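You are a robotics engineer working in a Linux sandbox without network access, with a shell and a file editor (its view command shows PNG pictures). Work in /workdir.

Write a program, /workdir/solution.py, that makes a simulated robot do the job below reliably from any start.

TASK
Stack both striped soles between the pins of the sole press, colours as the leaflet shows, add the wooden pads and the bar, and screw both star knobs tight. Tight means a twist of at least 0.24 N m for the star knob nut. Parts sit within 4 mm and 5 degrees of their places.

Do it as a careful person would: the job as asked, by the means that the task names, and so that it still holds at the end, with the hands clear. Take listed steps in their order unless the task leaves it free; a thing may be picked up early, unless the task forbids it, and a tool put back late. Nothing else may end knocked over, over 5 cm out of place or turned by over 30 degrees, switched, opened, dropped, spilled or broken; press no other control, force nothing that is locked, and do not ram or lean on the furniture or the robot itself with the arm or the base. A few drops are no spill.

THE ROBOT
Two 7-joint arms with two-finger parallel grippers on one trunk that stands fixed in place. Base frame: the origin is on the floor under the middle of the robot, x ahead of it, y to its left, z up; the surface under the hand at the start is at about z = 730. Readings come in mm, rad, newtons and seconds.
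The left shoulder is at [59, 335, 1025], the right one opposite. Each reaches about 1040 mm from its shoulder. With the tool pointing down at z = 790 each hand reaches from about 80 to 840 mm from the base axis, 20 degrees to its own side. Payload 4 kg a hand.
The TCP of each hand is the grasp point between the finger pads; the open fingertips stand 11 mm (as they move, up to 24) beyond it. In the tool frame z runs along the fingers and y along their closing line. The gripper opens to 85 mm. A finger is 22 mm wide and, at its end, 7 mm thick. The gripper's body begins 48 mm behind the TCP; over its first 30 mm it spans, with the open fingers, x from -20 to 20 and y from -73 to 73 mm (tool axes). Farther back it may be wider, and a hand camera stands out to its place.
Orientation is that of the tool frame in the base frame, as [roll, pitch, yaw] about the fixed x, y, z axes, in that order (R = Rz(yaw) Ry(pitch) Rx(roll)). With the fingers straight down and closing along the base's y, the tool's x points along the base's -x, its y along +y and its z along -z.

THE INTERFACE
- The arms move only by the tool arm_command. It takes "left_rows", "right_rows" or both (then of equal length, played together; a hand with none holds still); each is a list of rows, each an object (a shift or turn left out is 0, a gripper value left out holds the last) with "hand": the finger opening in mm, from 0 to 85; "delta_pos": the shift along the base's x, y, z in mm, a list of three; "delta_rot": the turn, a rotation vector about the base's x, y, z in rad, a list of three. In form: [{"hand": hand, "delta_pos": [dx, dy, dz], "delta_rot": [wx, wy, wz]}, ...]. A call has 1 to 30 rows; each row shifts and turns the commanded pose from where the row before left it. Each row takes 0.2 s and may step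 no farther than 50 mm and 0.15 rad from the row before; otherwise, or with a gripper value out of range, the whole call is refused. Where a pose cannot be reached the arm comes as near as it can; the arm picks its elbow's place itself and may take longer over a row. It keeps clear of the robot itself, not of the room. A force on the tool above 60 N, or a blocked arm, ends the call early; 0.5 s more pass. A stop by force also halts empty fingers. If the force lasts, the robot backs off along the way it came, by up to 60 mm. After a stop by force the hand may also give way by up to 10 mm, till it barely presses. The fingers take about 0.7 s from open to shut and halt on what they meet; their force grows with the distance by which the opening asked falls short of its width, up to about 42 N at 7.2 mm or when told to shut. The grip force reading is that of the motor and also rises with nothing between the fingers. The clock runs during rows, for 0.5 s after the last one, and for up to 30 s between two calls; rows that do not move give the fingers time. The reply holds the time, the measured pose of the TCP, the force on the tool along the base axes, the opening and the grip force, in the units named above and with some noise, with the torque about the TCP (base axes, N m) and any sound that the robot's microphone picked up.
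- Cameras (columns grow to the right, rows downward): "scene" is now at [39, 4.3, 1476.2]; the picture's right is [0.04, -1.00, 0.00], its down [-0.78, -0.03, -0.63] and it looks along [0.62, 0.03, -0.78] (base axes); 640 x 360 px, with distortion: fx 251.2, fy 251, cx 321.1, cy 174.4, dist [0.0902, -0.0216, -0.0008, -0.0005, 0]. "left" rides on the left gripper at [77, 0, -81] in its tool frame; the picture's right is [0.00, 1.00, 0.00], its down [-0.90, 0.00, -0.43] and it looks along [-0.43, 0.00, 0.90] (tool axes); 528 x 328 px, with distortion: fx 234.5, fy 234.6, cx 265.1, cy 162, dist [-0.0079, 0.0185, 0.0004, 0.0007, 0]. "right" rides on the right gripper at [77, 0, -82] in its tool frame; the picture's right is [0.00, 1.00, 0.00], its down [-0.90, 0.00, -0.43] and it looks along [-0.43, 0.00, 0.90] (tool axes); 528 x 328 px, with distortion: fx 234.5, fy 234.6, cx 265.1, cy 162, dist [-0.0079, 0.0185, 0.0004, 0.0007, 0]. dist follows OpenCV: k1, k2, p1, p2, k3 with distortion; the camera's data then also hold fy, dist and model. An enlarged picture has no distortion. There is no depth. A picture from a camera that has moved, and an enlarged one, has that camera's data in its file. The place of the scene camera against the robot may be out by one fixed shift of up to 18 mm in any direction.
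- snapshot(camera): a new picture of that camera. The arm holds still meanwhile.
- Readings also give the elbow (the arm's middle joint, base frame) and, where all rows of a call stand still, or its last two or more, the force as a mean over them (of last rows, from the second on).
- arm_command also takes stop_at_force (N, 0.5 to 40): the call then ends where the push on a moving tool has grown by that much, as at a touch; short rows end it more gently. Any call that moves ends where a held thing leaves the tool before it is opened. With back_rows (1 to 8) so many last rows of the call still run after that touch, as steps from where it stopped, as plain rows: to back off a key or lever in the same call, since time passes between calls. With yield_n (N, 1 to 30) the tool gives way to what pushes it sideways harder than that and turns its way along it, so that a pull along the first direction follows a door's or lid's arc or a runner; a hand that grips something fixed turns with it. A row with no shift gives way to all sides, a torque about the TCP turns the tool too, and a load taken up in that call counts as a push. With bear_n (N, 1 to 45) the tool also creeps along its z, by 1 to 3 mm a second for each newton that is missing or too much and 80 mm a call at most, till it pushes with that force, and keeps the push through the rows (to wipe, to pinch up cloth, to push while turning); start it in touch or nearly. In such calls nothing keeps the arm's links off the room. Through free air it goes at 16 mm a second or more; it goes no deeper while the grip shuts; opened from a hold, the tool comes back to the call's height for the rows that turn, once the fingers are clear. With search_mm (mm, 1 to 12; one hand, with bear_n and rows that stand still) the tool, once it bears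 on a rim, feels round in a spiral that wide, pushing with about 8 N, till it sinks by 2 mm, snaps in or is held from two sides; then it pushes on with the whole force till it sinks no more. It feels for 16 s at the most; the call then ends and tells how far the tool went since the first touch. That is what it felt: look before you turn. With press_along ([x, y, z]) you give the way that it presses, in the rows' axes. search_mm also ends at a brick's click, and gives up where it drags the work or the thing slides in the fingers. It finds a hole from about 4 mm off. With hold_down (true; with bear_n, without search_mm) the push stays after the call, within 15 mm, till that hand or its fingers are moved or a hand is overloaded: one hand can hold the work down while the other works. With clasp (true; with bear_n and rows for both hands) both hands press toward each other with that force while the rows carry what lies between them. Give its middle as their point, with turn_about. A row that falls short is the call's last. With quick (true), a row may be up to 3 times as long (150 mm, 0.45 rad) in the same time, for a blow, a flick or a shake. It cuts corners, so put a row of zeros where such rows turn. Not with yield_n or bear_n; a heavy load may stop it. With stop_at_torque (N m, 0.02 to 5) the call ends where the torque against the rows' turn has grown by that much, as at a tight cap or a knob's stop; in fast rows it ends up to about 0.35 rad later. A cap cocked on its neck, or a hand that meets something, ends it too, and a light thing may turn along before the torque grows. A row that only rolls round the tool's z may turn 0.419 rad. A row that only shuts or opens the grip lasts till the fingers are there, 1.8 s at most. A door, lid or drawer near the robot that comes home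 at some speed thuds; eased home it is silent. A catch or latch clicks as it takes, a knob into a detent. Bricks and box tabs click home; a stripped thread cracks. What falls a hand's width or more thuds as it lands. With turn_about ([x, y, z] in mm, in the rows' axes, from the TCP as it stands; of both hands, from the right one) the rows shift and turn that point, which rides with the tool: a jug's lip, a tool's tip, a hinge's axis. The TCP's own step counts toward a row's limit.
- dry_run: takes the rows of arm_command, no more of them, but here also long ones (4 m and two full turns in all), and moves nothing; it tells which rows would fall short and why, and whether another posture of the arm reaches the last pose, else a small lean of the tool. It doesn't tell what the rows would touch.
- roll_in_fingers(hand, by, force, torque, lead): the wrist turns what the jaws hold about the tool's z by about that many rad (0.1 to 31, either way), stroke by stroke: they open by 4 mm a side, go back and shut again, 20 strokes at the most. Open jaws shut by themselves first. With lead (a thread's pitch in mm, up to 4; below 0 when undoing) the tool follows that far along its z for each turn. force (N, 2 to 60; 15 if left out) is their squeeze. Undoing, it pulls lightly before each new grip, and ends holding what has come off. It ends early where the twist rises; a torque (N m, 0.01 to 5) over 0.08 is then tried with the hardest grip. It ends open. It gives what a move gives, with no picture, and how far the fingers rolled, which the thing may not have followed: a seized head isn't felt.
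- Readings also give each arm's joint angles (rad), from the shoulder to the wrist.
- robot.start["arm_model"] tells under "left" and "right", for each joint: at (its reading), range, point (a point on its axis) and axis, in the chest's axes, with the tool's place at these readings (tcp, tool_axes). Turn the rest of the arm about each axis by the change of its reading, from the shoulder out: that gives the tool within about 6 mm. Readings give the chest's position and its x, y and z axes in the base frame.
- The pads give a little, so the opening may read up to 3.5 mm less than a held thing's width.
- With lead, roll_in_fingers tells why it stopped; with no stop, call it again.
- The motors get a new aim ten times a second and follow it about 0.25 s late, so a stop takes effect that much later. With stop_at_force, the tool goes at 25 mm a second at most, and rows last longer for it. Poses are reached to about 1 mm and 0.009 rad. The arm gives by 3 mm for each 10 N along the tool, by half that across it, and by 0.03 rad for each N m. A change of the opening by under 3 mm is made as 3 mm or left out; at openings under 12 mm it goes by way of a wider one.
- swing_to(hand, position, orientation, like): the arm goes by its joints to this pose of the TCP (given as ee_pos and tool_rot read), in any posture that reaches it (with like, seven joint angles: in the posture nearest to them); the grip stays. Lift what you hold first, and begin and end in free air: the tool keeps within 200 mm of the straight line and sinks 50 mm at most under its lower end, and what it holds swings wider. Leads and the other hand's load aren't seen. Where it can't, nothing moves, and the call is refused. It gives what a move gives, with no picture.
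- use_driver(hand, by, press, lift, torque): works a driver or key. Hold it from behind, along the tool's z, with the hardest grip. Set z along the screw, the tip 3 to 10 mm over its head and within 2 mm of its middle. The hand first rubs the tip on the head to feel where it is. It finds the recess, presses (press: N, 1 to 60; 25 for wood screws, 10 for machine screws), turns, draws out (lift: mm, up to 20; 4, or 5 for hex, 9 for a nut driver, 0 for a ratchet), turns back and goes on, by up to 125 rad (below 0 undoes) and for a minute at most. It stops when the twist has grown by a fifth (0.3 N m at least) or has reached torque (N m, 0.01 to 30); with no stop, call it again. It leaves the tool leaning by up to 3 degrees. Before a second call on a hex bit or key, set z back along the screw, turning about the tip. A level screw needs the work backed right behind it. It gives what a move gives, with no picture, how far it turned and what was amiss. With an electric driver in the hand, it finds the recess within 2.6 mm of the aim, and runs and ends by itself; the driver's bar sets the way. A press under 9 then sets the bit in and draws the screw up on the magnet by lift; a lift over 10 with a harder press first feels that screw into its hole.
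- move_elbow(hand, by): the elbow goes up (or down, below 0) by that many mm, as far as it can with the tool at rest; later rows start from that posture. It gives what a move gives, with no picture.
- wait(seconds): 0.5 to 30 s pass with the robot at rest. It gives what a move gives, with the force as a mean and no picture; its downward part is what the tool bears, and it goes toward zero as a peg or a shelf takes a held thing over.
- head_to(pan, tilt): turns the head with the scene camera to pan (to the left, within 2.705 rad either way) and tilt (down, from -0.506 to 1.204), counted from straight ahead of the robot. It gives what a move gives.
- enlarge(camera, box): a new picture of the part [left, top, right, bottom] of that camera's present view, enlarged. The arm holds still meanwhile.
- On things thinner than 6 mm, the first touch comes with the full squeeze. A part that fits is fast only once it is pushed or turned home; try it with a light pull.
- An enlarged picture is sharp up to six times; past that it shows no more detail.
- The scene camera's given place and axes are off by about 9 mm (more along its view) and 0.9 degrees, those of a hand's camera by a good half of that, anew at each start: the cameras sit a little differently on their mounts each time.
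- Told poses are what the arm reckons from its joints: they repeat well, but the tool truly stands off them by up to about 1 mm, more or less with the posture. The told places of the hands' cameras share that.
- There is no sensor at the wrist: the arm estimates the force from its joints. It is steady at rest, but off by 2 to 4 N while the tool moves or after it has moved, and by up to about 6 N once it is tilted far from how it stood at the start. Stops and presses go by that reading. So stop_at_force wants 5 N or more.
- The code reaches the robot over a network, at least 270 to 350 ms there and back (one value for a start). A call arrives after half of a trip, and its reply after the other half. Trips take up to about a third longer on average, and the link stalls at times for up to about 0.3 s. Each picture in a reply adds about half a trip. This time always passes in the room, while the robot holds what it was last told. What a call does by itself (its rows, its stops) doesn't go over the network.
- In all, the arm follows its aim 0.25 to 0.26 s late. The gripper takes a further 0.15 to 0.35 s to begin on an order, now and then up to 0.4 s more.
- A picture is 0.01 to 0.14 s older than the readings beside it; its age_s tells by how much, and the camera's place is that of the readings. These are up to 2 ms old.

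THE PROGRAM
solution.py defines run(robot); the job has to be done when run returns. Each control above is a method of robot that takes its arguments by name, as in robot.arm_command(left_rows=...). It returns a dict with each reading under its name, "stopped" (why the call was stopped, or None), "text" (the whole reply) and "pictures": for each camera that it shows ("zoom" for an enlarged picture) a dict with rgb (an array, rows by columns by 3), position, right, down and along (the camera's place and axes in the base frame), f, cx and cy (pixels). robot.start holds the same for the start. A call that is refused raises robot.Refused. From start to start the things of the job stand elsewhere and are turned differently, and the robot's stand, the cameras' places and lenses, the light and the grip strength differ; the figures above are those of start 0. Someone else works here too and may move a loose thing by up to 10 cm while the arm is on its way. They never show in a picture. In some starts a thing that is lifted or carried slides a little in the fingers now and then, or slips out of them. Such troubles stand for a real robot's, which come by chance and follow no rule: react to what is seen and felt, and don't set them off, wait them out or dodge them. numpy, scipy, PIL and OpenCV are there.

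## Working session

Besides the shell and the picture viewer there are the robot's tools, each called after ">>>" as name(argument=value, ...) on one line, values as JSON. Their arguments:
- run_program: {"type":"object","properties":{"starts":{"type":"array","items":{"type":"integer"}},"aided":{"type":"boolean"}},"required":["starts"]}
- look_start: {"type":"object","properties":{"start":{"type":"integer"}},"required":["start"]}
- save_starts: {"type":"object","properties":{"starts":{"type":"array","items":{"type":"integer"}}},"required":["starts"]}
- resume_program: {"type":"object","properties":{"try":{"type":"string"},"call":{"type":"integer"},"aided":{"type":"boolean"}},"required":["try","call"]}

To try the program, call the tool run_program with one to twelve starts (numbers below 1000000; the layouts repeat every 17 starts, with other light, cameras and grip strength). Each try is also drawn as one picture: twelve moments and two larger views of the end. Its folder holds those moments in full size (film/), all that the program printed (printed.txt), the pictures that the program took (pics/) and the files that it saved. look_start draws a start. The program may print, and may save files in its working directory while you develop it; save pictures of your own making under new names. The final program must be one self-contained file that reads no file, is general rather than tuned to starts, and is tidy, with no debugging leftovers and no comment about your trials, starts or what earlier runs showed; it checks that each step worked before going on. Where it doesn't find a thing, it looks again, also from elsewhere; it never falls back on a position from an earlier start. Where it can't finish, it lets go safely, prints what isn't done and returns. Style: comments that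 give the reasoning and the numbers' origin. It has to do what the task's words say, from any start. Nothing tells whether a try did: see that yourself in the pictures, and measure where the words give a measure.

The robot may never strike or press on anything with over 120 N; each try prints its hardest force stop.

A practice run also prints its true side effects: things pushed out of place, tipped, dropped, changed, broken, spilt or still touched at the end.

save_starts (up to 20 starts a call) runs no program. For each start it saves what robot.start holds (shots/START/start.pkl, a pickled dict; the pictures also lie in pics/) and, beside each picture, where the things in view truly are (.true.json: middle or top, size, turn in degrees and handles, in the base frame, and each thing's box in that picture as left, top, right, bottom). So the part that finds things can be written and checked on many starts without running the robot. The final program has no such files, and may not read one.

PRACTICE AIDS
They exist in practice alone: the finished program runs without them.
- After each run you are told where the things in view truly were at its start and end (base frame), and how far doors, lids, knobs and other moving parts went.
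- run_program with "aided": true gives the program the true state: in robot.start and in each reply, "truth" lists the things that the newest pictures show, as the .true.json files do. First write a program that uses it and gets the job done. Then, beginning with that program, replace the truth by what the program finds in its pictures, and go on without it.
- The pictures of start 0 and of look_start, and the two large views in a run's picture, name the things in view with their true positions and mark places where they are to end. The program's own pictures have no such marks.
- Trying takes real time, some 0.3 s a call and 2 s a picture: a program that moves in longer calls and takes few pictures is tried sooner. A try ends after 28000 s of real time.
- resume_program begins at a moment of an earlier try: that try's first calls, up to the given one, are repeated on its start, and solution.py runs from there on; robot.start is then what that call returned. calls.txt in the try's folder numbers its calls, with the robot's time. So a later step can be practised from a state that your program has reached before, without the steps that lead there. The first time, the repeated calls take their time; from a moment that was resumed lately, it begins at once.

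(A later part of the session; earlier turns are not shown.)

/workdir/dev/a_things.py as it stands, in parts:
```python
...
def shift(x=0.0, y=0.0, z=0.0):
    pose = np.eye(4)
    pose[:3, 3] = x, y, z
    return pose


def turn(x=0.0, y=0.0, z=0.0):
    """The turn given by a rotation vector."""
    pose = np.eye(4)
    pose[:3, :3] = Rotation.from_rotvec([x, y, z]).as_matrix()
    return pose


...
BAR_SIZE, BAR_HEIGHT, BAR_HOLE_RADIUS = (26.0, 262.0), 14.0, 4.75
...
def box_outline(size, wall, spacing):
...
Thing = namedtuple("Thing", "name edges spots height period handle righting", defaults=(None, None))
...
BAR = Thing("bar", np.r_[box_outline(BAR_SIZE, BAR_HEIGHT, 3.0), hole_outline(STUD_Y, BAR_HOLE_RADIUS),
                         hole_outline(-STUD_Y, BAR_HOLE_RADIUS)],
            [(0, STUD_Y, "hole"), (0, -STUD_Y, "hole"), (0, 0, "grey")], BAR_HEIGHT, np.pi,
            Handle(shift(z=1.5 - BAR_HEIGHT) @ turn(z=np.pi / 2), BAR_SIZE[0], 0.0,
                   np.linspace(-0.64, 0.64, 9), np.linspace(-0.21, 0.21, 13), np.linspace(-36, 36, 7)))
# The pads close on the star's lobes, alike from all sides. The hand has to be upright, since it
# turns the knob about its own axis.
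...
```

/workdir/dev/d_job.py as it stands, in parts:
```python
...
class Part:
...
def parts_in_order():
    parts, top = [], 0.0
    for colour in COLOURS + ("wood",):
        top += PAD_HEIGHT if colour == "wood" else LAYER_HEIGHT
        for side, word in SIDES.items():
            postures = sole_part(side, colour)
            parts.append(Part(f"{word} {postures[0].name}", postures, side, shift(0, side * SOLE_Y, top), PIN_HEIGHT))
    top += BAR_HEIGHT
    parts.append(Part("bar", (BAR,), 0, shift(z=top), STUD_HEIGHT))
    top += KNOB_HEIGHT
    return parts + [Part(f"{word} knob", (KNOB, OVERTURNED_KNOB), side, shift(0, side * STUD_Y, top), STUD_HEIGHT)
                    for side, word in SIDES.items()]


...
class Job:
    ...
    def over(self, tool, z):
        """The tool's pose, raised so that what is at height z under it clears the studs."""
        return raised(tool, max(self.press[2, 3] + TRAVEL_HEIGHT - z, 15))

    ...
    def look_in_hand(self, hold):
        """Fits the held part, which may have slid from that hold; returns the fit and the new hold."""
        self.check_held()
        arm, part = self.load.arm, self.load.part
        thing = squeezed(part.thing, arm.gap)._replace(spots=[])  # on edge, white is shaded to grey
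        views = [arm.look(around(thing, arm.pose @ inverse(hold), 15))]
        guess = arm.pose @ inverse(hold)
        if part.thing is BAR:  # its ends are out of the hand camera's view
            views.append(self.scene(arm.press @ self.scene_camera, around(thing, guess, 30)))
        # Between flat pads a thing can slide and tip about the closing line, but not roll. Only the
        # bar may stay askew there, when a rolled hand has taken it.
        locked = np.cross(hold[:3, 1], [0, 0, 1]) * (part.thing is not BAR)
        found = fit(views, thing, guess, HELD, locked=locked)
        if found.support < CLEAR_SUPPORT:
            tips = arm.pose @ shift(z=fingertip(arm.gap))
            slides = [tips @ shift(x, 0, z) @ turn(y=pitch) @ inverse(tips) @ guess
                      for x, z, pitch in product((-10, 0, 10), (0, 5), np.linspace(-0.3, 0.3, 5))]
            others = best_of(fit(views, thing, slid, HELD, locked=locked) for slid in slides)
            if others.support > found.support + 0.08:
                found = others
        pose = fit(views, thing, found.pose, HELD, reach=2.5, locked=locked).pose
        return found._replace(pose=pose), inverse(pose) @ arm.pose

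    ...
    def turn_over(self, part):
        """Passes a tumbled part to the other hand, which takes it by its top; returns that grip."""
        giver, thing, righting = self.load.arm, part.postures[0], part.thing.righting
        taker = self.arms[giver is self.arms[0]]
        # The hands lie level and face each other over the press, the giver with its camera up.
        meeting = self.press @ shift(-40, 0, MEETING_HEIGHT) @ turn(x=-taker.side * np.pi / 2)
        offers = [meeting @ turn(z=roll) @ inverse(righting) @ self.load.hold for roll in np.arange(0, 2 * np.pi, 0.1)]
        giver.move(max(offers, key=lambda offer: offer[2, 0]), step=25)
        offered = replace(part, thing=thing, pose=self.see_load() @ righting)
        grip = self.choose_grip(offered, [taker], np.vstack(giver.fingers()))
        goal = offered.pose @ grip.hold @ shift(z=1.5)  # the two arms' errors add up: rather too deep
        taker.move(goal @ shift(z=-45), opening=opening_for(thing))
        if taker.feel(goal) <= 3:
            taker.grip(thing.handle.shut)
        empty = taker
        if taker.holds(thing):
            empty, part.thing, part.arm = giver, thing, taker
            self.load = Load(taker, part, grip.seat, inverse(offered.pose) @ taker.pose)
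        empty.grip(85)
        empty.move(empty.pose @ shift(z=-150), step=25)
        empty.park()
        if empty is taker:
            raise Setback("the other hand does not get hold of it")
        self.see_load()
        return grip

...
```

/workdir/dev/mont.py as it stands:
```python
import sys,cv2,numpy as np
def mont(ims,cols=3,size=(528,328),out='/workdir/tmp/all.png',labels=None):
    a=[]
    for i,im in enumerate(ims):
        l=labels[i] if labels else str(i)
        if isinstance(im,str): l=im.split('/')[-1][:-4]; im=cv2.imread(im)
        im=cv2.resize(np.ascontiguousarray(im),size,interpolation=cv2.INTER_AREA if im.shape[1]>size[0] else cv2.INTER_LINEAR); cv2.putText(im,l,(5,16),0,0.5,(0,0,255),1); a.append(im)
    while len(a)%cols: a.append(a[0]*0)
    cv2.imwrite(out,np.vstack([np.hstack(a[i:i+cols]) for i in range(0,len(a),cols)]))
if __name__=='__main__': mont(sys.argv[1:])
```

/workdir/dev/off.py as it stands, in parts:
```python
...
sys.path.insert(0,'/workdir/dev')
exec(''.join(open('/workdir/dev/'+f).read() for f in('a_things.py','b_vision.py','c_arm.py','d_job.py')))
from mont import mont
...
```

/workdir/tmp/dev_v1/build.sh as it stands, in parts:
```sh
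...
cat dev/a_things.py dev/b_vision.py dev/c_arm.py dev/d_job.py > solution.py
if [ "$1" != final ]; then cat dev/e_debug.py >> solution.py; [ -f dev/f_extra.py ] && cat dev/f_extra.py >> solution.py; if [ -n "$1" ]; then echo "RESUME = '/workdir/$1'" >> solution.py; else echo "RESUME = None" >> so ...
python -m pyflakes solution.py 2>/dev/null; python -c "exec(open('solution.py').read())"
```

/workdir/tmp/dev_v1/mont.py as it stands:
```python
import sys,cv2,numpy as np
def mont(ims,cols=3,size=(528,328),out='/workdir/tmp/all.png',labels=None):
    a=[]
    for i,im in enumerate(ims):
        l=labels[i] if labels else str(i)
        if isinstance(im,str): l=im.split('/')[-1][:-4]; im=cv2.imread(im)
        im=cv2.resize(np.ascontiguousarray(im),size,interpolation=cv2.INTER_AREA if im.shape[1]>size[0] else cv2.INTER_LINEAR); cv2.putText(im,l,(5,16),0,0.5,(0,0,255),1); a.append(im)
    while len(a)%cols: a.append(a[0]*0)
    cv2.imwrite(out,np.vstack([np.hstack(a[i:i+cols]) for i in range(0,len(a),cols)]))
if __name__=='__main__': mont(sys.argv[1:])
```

View /workdir/tmp/all.png

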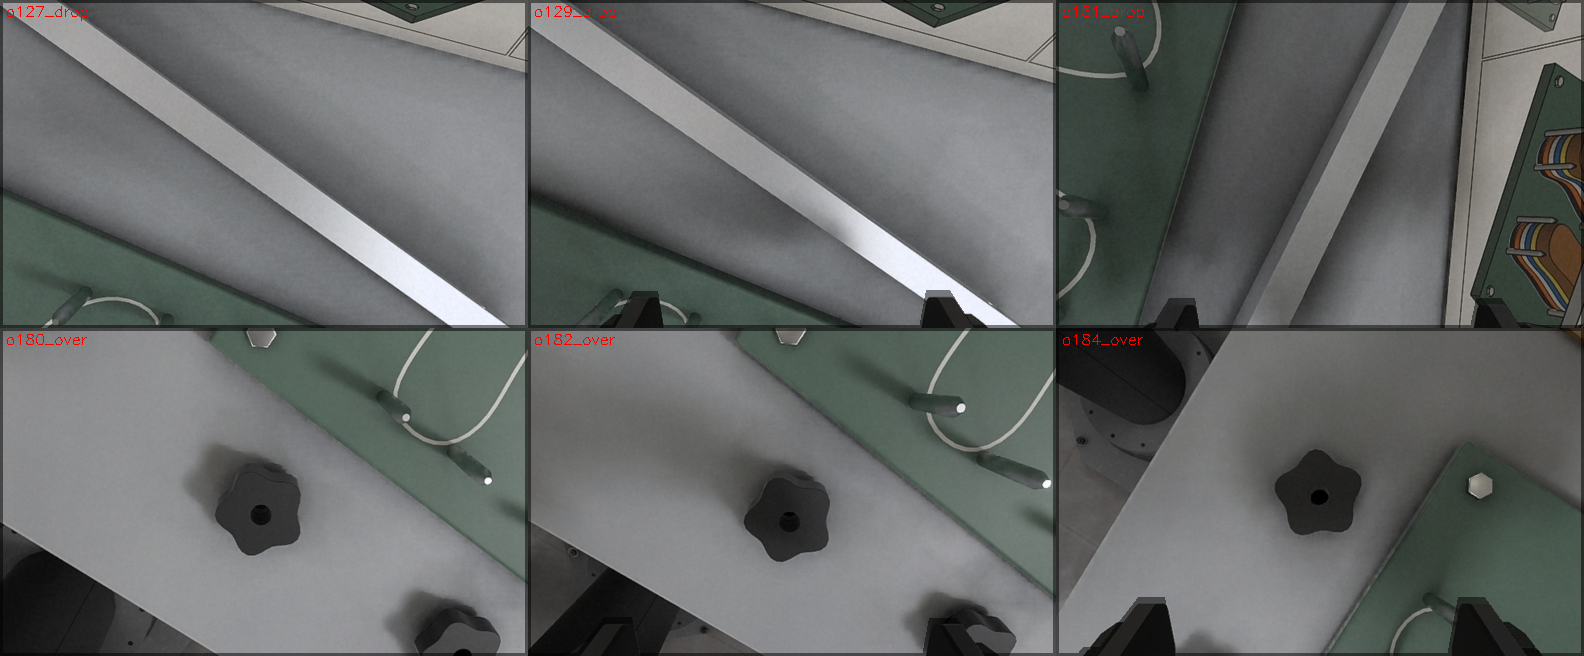

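```bash
cd /workdir && ls runs/035_start7/pics/*scene.png; grep -E "^GRIP" runs/035_start7/printed.txt | sed -E 's/hold.*cpu//' ; python dev/mont.py $(ls runs/035_start7/pics/*scene.png | tail -6)
```

```text
runs/035_start7/pics/000_scene.png
runs/035_start7/pics/007_scene.png
runs/035_start7/pics/067_scene.png
runs/035_start7/pics/086_scene.png
runs/035_start7/pics/105_scene.png
runs/035_start7/pics/123_scene.png
runs/035_start7/pics/136_scene.png
runs/035_start7/pics/159_scene.png
runs/035_start7/pics/160_scene.png
GRIP left knob left  0.0 [-0.309, 0.188, 0.218, 1.841, -0.044, 1.115, 0.14]
GRIP left knob left  0.0 [-0.503, 0.192, -0.012, 1.834, 0.002, 1.114, 0.093]
GRIP left knob left  0.0 [-0.487, 0.194, 0.005, 1.831, 0.0, 1.119, 0.096]
GRIP left knob left  0.0 [-0.531, 0.197, -0.045, 1.833, 0.009, 1.117, 0.08]
GRIP bar right  0.9 [-1.117, 0.279, -0.785, 1.813, 0.215, 1.138, -0.147]
GRIP right knob right  0.0 [-1.121, 0.272, -0.785, 1.82, 0.213, 1.131, -0.14]
```

View /workdir/tmp/all.png

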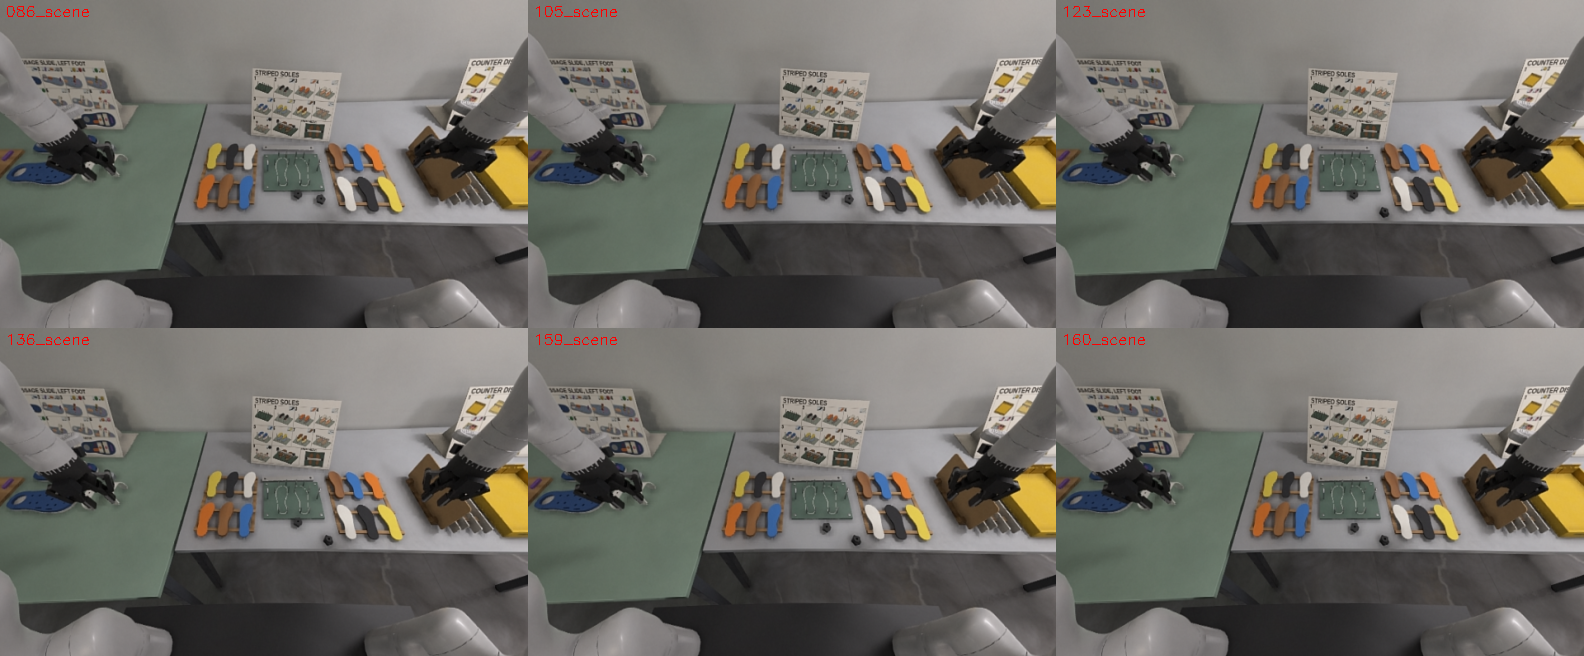

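```bash
cd /workdir && python - <<'E'
def sub(f, a, b, n=1):
    s=open(f).read(); assert s.count(a)>=1, (f,a); assert n==0 or s.count(a)==n,(f,a,s.count(a)); open(f,'w').write(s.replace(a,b))
A,B,C,D,E_=['dev/'+x for x in('a_things.py','b_vision.py','c_arm.py','d_job.py','e_debug.py')]
sub(A,'''# The pads close on the star's lobes''','''# On its side, it is taken off its middle, to leave room for the hand that takes it over.
BAR_ON_SIDE = Thing("bar", box_outline((BAR_HEIGHT, BAR_SIZE[1]), BAR_SIZE[0], 3.0),
                    [(0, y, "grey") for y in (-100, 0, 100)], BAR_SIZE[0], np.pi,
                    BAR.handle._replace(place=shift(z=-8) @ BAR.handle.place, width=BAR_HEIGHT, offsets=(-36, 36)),
                    shift(BAR_HEIGHT / 2, 0, -BAR_SIZE[0] / 2) @ turn(y=np.pi / 2))
# The pads close on the star's lobes''')
sub(D,'Part("bar", (BAR,), 0','Part("bar", (BAR, BAR_ON_SIDE), 0')
sub(D,"if part.thing is BAR:  # its ends",'if thing.name == "bar":  # its ends')
sub(D,"* (part.thing is not BAR)",'* (thing.name != "bar")')
sub(D,'''        # The hands lie level and face each other over the press, the giver with its camera up.
''','''        # The part's top faces the taker. The giver points down if it can, else it has its camera up.
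''')
sub(D,"key=lambda offer: offer[2, 0])","key=lambda offer: offer[2, 0] - 3 * offer[2, 2])")
E
sed -n '/== right black/,/== left orange/p' runs/032_start30/printed.txt | cut -c1-170 | grep -vE "^GRIP|reach" | sed -n 7,34p; ls runs/032_start30/v*.pkl | tr '\n' ' '; python dev/mont.py $(ls runs/032_start30/o0[789]*_look.jpg | head -6)
```

```text
  [70 t163] hand right black layer sup 0.94 n2 [ 550.7 -169.7  795.7] [-0.1, 0.03, -0.15] err [ 0.7 -1.7  0.7] true yaw -91.0 tilt 0 | hold [-23.6  -2.5  17.4] [0.0, 0.15
  [72 t165] hand right black layer sup 0.91 n2 [ 550.1 -168.7  796.2] [-0.09, 0.02, -0.08] err [ 1.1 -1.7  0.2] true yaw -91.0 tilt 0 | hold [-23.6  -2.4  17.4] [-0.0, 0.
  [74 t170] hand right black layer sup 0.72 n32 [ 549.8 -170.   752.6] [-0.22, -1.67, -1.08] err [ 0.9 -3.   2.6] true yaw -91.0 tilt 0 | hold [-23.4  -2.   15.8] [0.05, 
  [78 t176] look right black layer sup 0.83 n3 [ 549.2 -168.7  751.8] [1.42, -3.11, -0.45] err [ 0.4 -0.6  3.8] true yaw -91.0 tilt 0  | seat [-1.   0.2  2.9]
The right black layer: it does not sit in its place.
  [81 t179] look right black layer sup 0.74 n15 [ 549.  -169.1  752.8] [2.28, -4.19, -0.42] err [ 0.2 -1.   4.8] true yaw -91.0 tilt 0  | seat [-1.2 -0.2  3.9]
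      free [ 549.7 -169.3  748.5] [0.58, -0.3, -0.81] 0.79
  [83 t183] look right black layer sup 0.78 n15 [ 550.  -169.3  748.9] [0.0, -0.01, -0.75] err [ 1.  -1.3  0.9] true yaw -91.0 tilt 0  | seat [-0.2 -0.3 -0. ]
The right black layer: it has moved.
      free [ 542.1 -168.3  747. ] [-1.87, 8.91, -0.6] 0.42
  [86 t187] look right black layer sup 0.74 n14 [ 549.  -169.   752.9] [2.36, -4.4, -0.36] err [ 0.2 -0.9  4.9] true yaw -91.0 tilt 0  | seat [-1.2 -0.1  4. ]
      free [ 506.7 -121.   741.3] [-10.5, 1.32, -1.71] 0.57
  [88 t190] look right black layer sup 0.75 n14 [ 548.2 -168.8  753.2] [-0.25, -5.45, -0.95] err [-0.6 -0.8  5.2] true yaw -91.0 tilt 0  | seat [-2.   0.1  4.3]
      free [ 548.5 -169.1  750.4] [0.71, -2.84, -0.57] 0.86
  [90 t194] look right black layer sup 0.74 n3 [ 549.8 -169.5  748.9] [-0.0, -0.0, -0.79] err [ 0.8 -1.5  0.9] true yaw -91.0 tilt 0  | seat [-0.4 -0.6 -0. ]
The right black layer: it has moved.
      free [ 458.4 -161.2  728.6] [14.71, 8.78, -17.01] 0.47
  [93 t197] look right black layer sup 0.74 n14 [ 548.6 -168.9  753.5] [0.21, -5.44, -0.61] err [-0.2 -0.8  5.5] true yaw -91.0 tilt 0  | seat [-1.6  0.1  4.6]
      free [ 536.8 -168.1  742.6] [-0.41, 9.09, 0.52] 0.39
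  [95 t200] look right black layer sup 0.76 n14 [ 547.7 -169.1  752.3] [5.03, -5.82, -0.05] err [-1.  -0.9  4.4] true yaw -91.0 tilt 0  | seat [-2.5 -0.2  3.4]
      free [ 548.3 -169.1  750.4] [-0.24, -3.06, -0.87] 0.81
  [97 t203] look right black layer sup 0.70 n3 [ 549.9 -169.4  748.9] [-0.0, -0.0, -0.83] err [ 0.9 -1.4  0.9] true yaw -91.0 tilt 0  | seat [-0.3 -0.5 -0. ]
The right black layer: it has moved.
      free [ 537.3 -168.   742.1] [-3.18, 9.49, -0.22] 0.40
  [100 t207] look right black layer sup 0.75 n14 [ 547.8 -168.9  753.5] [3.14, -6.08, -0.74] err [-0.9 -0.7  5.5] true yaw -91.0 tilt 0  | seat [-2.4  0.1  4.6]
      free [ 506.  -120.6  741. ] [-7.4, 3.17, -0.71] 0.49
  [102 t210] look right black layer sup 0.75 n14 [ 547.  -168.8  752.4] [1.02, -6.89, -0.8] err [-1.6 -0.7  4.5] true yaw -91.0 tilt 0  | seat [-3.2  0.2  3.5]
      free [ 548.6 -169.   751.1] [-0.77, -3.72, -0.49] 0.77
runs/032_start30/v052.pkl runs/032_start30/v074.pkl runs/032_start30/v081.pkl runs/032_start30/v083.pkl runs/032_start30/v086.pkl runs/032_start30/v088.pkl runs/032_start30/v090.pkl runs/032_start30/v093.pkl runs/032_start30/v095.pkl runs/032_start30/v097.pkl runs/032_start30/v100.pkl runs/032_start30/v102.pkl runs/032_start30/v104.pkl runs/032_start30/v107.pkl runs/032_start30/v109.pkl runs/032_start30/v114.pkl runs/032_start30/v116.pkl runs/032_start30/v130.pkl runs/032_start30/v134.pkl runs/032_start30/v307.pkl runs/032_start30/v318.pkl runs/032_start30/v329.pkl runs/032_start30/v340.pkl runs/032_start30/v351.pkl runs/032_start30/v362.pkl runs/032_start30/v373.pkl 
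```

View /workdir/tmp/all.png

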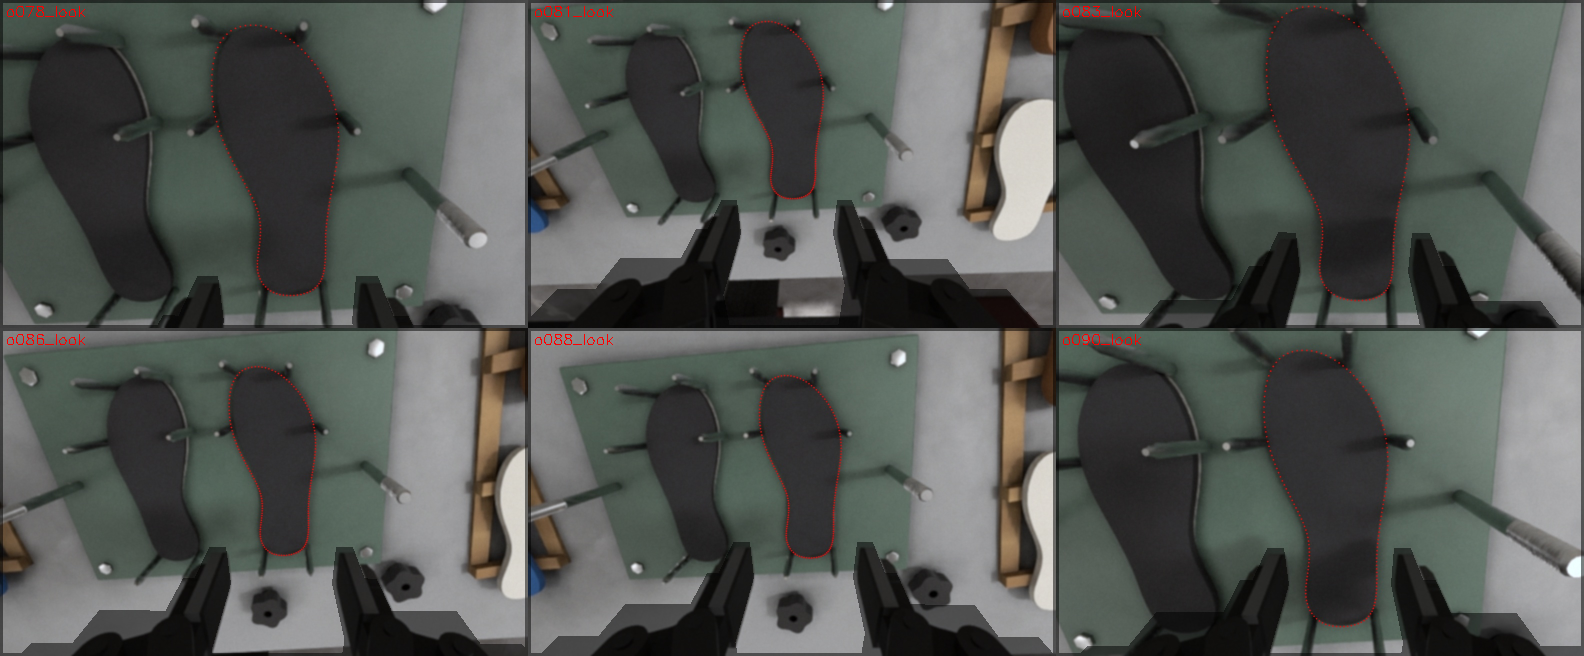

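```bash
cd /workdir && ls dev keep && wc -l dev/*.py && cat dev/build.sh
```

```text
dev:
a_things.py
b_vision.py
base0.py
build.sh
c_arm.py
d_job.py
e_debug.py
f_exp.py
f_extra.py
f_lib.py
fit0.py
fit1.py
fk.py
knobs.sh
mont.py
mv.py
off.py
sum.sh
t_fingers.py
t_gap.py
t_gap2.py
t_grip.py
t_scene.py

keep:
a_things.py
b_vision.py
c_arm.py
d_job.py
e_debug.py
final_033.py
   242 dev/a_things.py
   266 dev/b_vision.py
    36 dev/base0.py
   293 dev/c_arm.py
   592 dev/d_job.py
   137 dev/e_debug.py
    17 dev/f_exp.py
    51 dev/f_extra.py
    43 dev/f_lib.py
    51 dev/fit0.py
    48 dev/fit1.py
    15 dev/fk.py
    10 dev/mont.py
    23 dev/mv.py
    19 dev/off.py
    24 dev/t_fingers.py
    14 dev/t_gap.py
    17 dev/t_gap2.py
    16 dev/t_grip.py
    18 dev/t_scene.py
  1932 total
#!/bin/bash
# build.sh [final | path of state pickle to resume from]
cd /workdir
cat dev/a_things.py dev/b_vision.py dev/c_arm.py dev/d_job.py > solution.py
if [ "$1" != final ]; then cat dev/e_debug.py >> solution.py; [ -f dev/f_extra.py ] && cat dev/f_extra.py >> solution.py; if [ -n "$1" ]; then echo "RESUME = '/workdir/$1'" >> solution.py; else echo "RESUME = None" >> solution.py; fi; fi
python -m pyflakes solution.py 2>/dev/null; python -c "exec(open('solution.py').read())"
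```

```bash
cd /workdir && cat dev/a_things.py
```

```text
"""Stacks two striped soles in the sole press, adds the pads and the bar, and tightens both knobs.

Every thing is found by its outline: a coarse search in a picture redrawn as seen from above, then
a fit of the thing's edges to the picture. The clearances (0.8 mm at the pins and the studs) are
smaller than the errors of the told poses, so each part is lined up from a picture that shows both
the part in the fingers and the press: what is wrong with that camera's place then cancels.

Units are mm, rad and N. Poses are 4 x 4 matrices in the base frame.
"""
from collections import namedtuple
from dataclasses import dataclass, replace
from itertools import product

import cv2
import numpy as np
from scipy.interpolate import CubicSpline
from scipy.optimize import least_squares
from scipy.spatial.transform import Rotation


# ------------------------------------------------------------------------------------ poses

def shift(x=0.0, y=0.0, z=0.0):
    pose = np.eye(4)
    pose[:3, 3] = x, y, z
    return pose


def turn(x=0.0, y=0.0, z=0.0):
    """The turn given by a rotation vector."""
    pose = np.eye(4)
    pose[:3, :3] = Rotation.from_rotvec([x, y, z]).as_matrix()
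    return pose


def inverse(pose):
    return np.linalg.inv(pose)


def apply(pose, points):
    return np.asarray(points, float) @ pose[:3, :3].T + pose[:3, 3]


def corners_of(low, high):
    return np.array(list(product(*zip(low, high))))


def rotvec(pose):
    return Rotation.from_matrix(pose[:3, :3]).as_rotvec()


def difference(a, b):
    """The shift and the turn that take pose a to pose b, in a's axes."""
    step = inverse(a) @ b
    return np.r_[step[:3, 3], rotvec(step)]


def stepped(pose, step):
    """The counterpart of difference."""
    return pose @ shift(*step[:3]) @ turn(*step[3:])


def yaw_of(pose):
    return np.arctan2(pose[1, 0], pose[0, 0])


def tilt_of(pose):
    return np.arccos(np.clip(pose[2, 2], -1, 1))


def distance(a, b):
    return np.linalg.norm(a[:3, 3] - b[:3, 3])


def levelled(pose):
    return shift(*pose[:3, 3]) @ turn(z=yaw_of(pose))


def raised(pose, by):
    return shift(z=by) @ pose


def wrapped(angle, period=2 * np.pi):
    return (angle + period / 2) % period - period / 2


# ----------------------------------------------------------------------------------- things
# All sizes are measured from enlarged hand camera pictures taken from several sides. A thing's
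# origin is the middle of its top face. The press has x toward the toes and y to the left.

SIDES = {1: "left", -1: "right"}
TABLE_Z = 730.0
COLOURS = ("black", "orange", "white", "blue", "yellow")  # the leaflet's steps 2 to 6, bottom first
PLATE_SIZE, PLATE_HEIGHT, SLAT_HEIGHT = (188.0, 268.0), 12.0, 12.0
LAYER_HEIGHT, PAD_HEIGHT = 6.0, 14.0
SOLE_Y = 47.6  # each sole's middle lies this far to its side of the plate's middle
PIN_HEIGHT, PIN_RADIUS = 42.0, 3.0
RIGHT_PINS = ((-70.5, -67.1), (-70.0, -29.4), (32.9, -80.3), (36.7, -14.5), (69.1, -60.8), (72.5, -23.6))
STUD_Y, STUD_HEIGHT, STUD_RADIUS, STUD_PITCH = 116.0, 76.0, 4.0, 1.25  # M8
BAR_SIZE, BAR_HEIGHT, BAR_HOLE_RADIUS = (26.0, 262.0), 14.0, 4.75
KNOB_HEIGHT, STAR_HEIGHT, KNOB_HOLE_RADIUS = 21.0, 13.5, 4.25
THREAD_LENGTH = 7.7  # a knob slides onto its stud up to this far from the bar
TIGHT = 0.24  # N m, from the task

# The right sole's outline, anticlockwise, x toward the toe; the left one is its mirror image.
SOLE_OUTLINE = np.array([
    (73.1, 16.6), (67.3, 23.2), (59.0, 27.0), (50.0, 28.9), (41.0, 29.4), (31.9, 28.5),
    (23.1, 26.5), (14.5, 23.8), (6.1, 20.7), (-2.3, 17.7), (-10.8, 15.3), (-19.5, 14.5),
    (-28.3, 15.3), (-37.0, 17.0), (-45.8, 18.9), (-55.0, 19.6), (-64.2, 17.3), (-71.3, 11.5),
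    (-74.4, 3.2), (-74.3, -5.8), (-71.0, -13.7), (-64.6, -18.7), (-56.5, -21.0), (-47.8, -21.9),
    (-38.7, -22.2), (-29.7, -22.4), (-20.8, -23.2), (-12.0, -24.4), (-3.1, -25.8), (5.7, -27.4),
    (14.6, -28.8), (23.5, -29.4), (32.2, -28.9), (40.8, -27.2), (49.0, -24.1), (56.6, -19.8),
    (63.1, -14.4), (68.7, -8.1), (73.0, -0.4), (74.7, 8.1)])

# The columns of an outline, which has one row for each of its points.
POINT, OUTWARD, WALL, PAINTED = slice(0, 3), slice(3, 6), 6, 7


def outline(xy, wall, painted=False):
    """A closed edge with the material on its left, over a side wall that goes `wall` mm down."""
    along = np.roll(xy, -1, 0) - np.roll(xy, 1, 0)
    along /= np.linalg.norm(along, axis=1, keepdims=True)
    one = np.ones(len(xy))
    return np.c_[xy, 0 * one, along[:, 1], -along[:, 0], 0 * one, wall * one, painted * one]


def sole_outline(side, wall, painted=False):
    corners = SOLE_OUTLINE if side < 0 else SOLE_OUTLINE[::-1] * [1, -1]
    curve = CubicSpline(np.arange(len(corners) + 1), np.r_[corners, corners[:1]], bc_type="periodic")
    return outline(curve(np.arange(0, len(corners), 0.25)), wall, painted)


def box_outline(size, wall, spacing):
    corners = np.array([(1, -1), (1, 1), (-1, 1), (-1, -1)]) * np.array(size) / 2
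    sides = []
    for a, b in zip(corners, np.roll(corners, -1, 0)):
        length = np.linalg.norm(b - a)
        xy = np.linspace(a, b, max(int(length / spacing), 12))
        sides.append(outline(xy, wall)[1:-1])  # the corners are rounded
    return np.vstack(sides)


def hole_outline(y, radius):
    angle = np.linspace(2 * np.pi, 0, 24, endpoint=False)
    return outline(np.c_[radius * np.cos(angle), y + radius * np.sin(angle)], 0.0)


def knob_outline(depth):
    """The star, with its upper face so far below the mouth of the hole."""
    angle = np.linspace(0, 2 * np.pi, 80, endpoint=False)
    radius = 16.7 + 1.75 * np.cos(5 * angle)  # five lobes, one of them on the x axis
    star = outline(np.c_[radius * np.cos(angle), radius * np.sin(angle)], STAR_HEIGHT)
    star[:, POINT] -= [0, 0, depth]
    return np.r_[star, hole_outline(0.0, KNOB_HOLE_RADIUS)]


def painted_sole(side):
    """The white line on the plate: 1.5 mm wide, just inside the sole's edge."""
    line = sole_outline(side, 0.0, painted=True)[::2]
    line[:, POINT] += [0, side * SOLE_Y, 0] - 0.75 * line[:, OUTWARD]
    return line


# place: the pose of the fingertips' middle, x along the pads; width: the thing's, between them;
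# shut: the opening to ask for; leans, rolls: the turns of the hand that it allows, about the
# closing line and across it; offsets: the shifts along x that it allows.
Handle = namedtuple("Handle", "place width shut leans rolls offsets", defaults=((0.0,), (0.0,), (0.0,)))
# edges: its outline; spots: (x, y, colour) on its top; period: the turn after which it looks alike;
# righting: if this is how a thing looks that has tumbled, the pose of its proper frame in this one.
Thing = namedtuple("Thing", "name edges spots height period handle righting", defaults=(None, None))


def overturned(thing, edges, handle):
    return thing._replace(edges=edges, handle=handle, righting=shift(z=-thing.height) @ turn(x=np.pi))


def sole_part(side, colour):
    """A pad or a layer: the right way up, and overturned.

    It is taken at the waist, where there are no pins. Overturned, it is taken across the narrowest
    line through the ball, which leaves the waist to the other hand.
    """
    leans = np.linspace(-0.42, 0.42, 13)
    if colour == "wood":
        name, height = "pad", PAD_HEIGHT
        # Here the edges are parallel over the 22 mm of a finger, so that the grip cannot twist it.
        waist = Handle(shift(-25.2, side * 3.2, 3.5 - height) @ turn(z=side * 0.066), 39.8, 0.0, leans)
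    else:
        name, height = colour + " layer", LAYER_HEIGHT
        # Foam squeezes out of a shallow grip, so the tips go below its bottom, 3 mm clear of the
        # slat under its heel. On so thin a thing the jaws first shut with their full force, to
        # 28 mm. Asked for more than that, they spring back and may lose it; 28 mm gives 12 to 16 N.
        waist = Handle(shift(-23.2, side * 3.4, -1.5 - height) @ turn(z=side * 0.066), 39.8, 28.0, leans)
    ball = Handle(shift(32.4, 0, waist.place[2, 3]) @ turn(z=side * 0.26), 56.4, waist.shut and 44.6, leans)
    spots = [(x, 0, colour) for x in (-55, -30, 0, 25, 50)]
    thing = Thing(name, sole_outline(side, height), spots, height, 2 * np.pi, waist)
    return thing, overturned(thing, sole_outline(-side, height), ball)


def squeezed(thing, gap):
    """The thing as it looks between fingers with that gap: foam gets narrower all along."""
    if not thing.handle.shut:
        return thing
    place, edges = thing.handle.place, thing.edges.copy()
    narrower = np.diag([1, min((gap - 0.5) / thing.handle.width, 1), 1, 1])
    edges[:, POINT] = apply(place @ narrower @ inverse(place), edges[:, POINT])
    return thing._replace(edges=edges)


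PLATE_EDGES = box_outline(PLATE_SIZE, PLATE_HEIGHT, 5.0)
PRESS_LINES = Thing("press", np.r_[painted_sole(1), painted_sole(-1)],
                    [(x, y, "green") for x in (-50, 50) for y in (-105, 0, 105)], PLATE_HEIGHT, 2 * np.pi)
PRESS = PRESS_LINES._replace(edges=np.r_[PLATE_EDGES, PRESS_LINES.edges])
# The bar lies behind the press, often beyond the reach of an upright hand.
BAR = Thing("bar", np.r_[box_outline(BAR_SIZE, BAR_HEIGHT, 3.0), hole_outline(STUD_Y, BAR_HOLE_RADIUS),
                         hole_outline(-STUD_Y, BAR_HOLE_RADIUS)],
            [(0, STUD_Y, "hole"), (0, -STUD_Y, "hole"), (0, 0, "grey")], BAR_HEIGHT, np.pi,
            Handle(shift(z=1.5 - BAR_HEIGHT) @ turn(z=np.pi / 2), BAR_SIZE[0], 0.0,
                   np.linspace(-0.64, 0.64, 9), np.linspace(-0.21, 0.21, 13), np.linspace(-36, 36, 7)))
# On its side, it is taken off its middle, to leave room for the hand that takes it over.
BAR_ON_SIDE = Thing("bar", box_outline((BAR_HEIGHT, BAR_SIZE[1]), BAR_SIZE[0], 3.0),
                    [(0, y, "grey") for y in (-100, 0, 100)], BAR_SIZE[0], np.pi,
                    BAR.handle._replace(place=shift(z=-8) @ BAR.handle.place, width=BAR_HEIGHT, offsets=(-36, 36)),
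                    shift(BAR_HEIGHT / 2, 0, -BAR_SIZE[0] / 2) @ turn(y=np.pi / 2))
# The pads close on the star's lobes, alike from all sides. The hand has to be upright, since it
# turns the knob about its own axis.
KNOB = Thing("knob", knob_outline(0.0), [(x, y, "black") for x in (-7, 7) for y in (-7, 7)], KNOB_HEIGHT,
             2 * np.pi / 5, Handle(shift(z=1.5 - STAR_HEIGHT), 34.3, 0.0))
# The hand that takes it over has room only crosswise to this grip.
OVERTURNED_KNOB = overturned(KNOB, knob_outline(KNOB_HEIGHT - STAR_HEIGHT),
                             KNOB.handle._replace(place=shift(z=2.5 - KNOB_HEIGHT) @ turn(z=np.pi / 2)))


def press_tops():
    """Points on the upper edges of the press itself: what a hand from above may hit."""
    posts = [(x, side * y, PIN_HEIGHT, PIN_RADIUS) for x, y in RIGHT_PINS for side in (1, -1)]
    posts += [(0, side * STUD_Y, STUD_HEIGHT, STUD_RADIUS) for side in (1, -1)]
    rims = [(x + radius * np.cos(angle), y + radius * np.sin(angle), z)
            for x, y, z, radius in posts for angle in np.arange(8) * np.pi / 4]
    return np.r_[PLATE_EDGES[:, POINT], rims]
```

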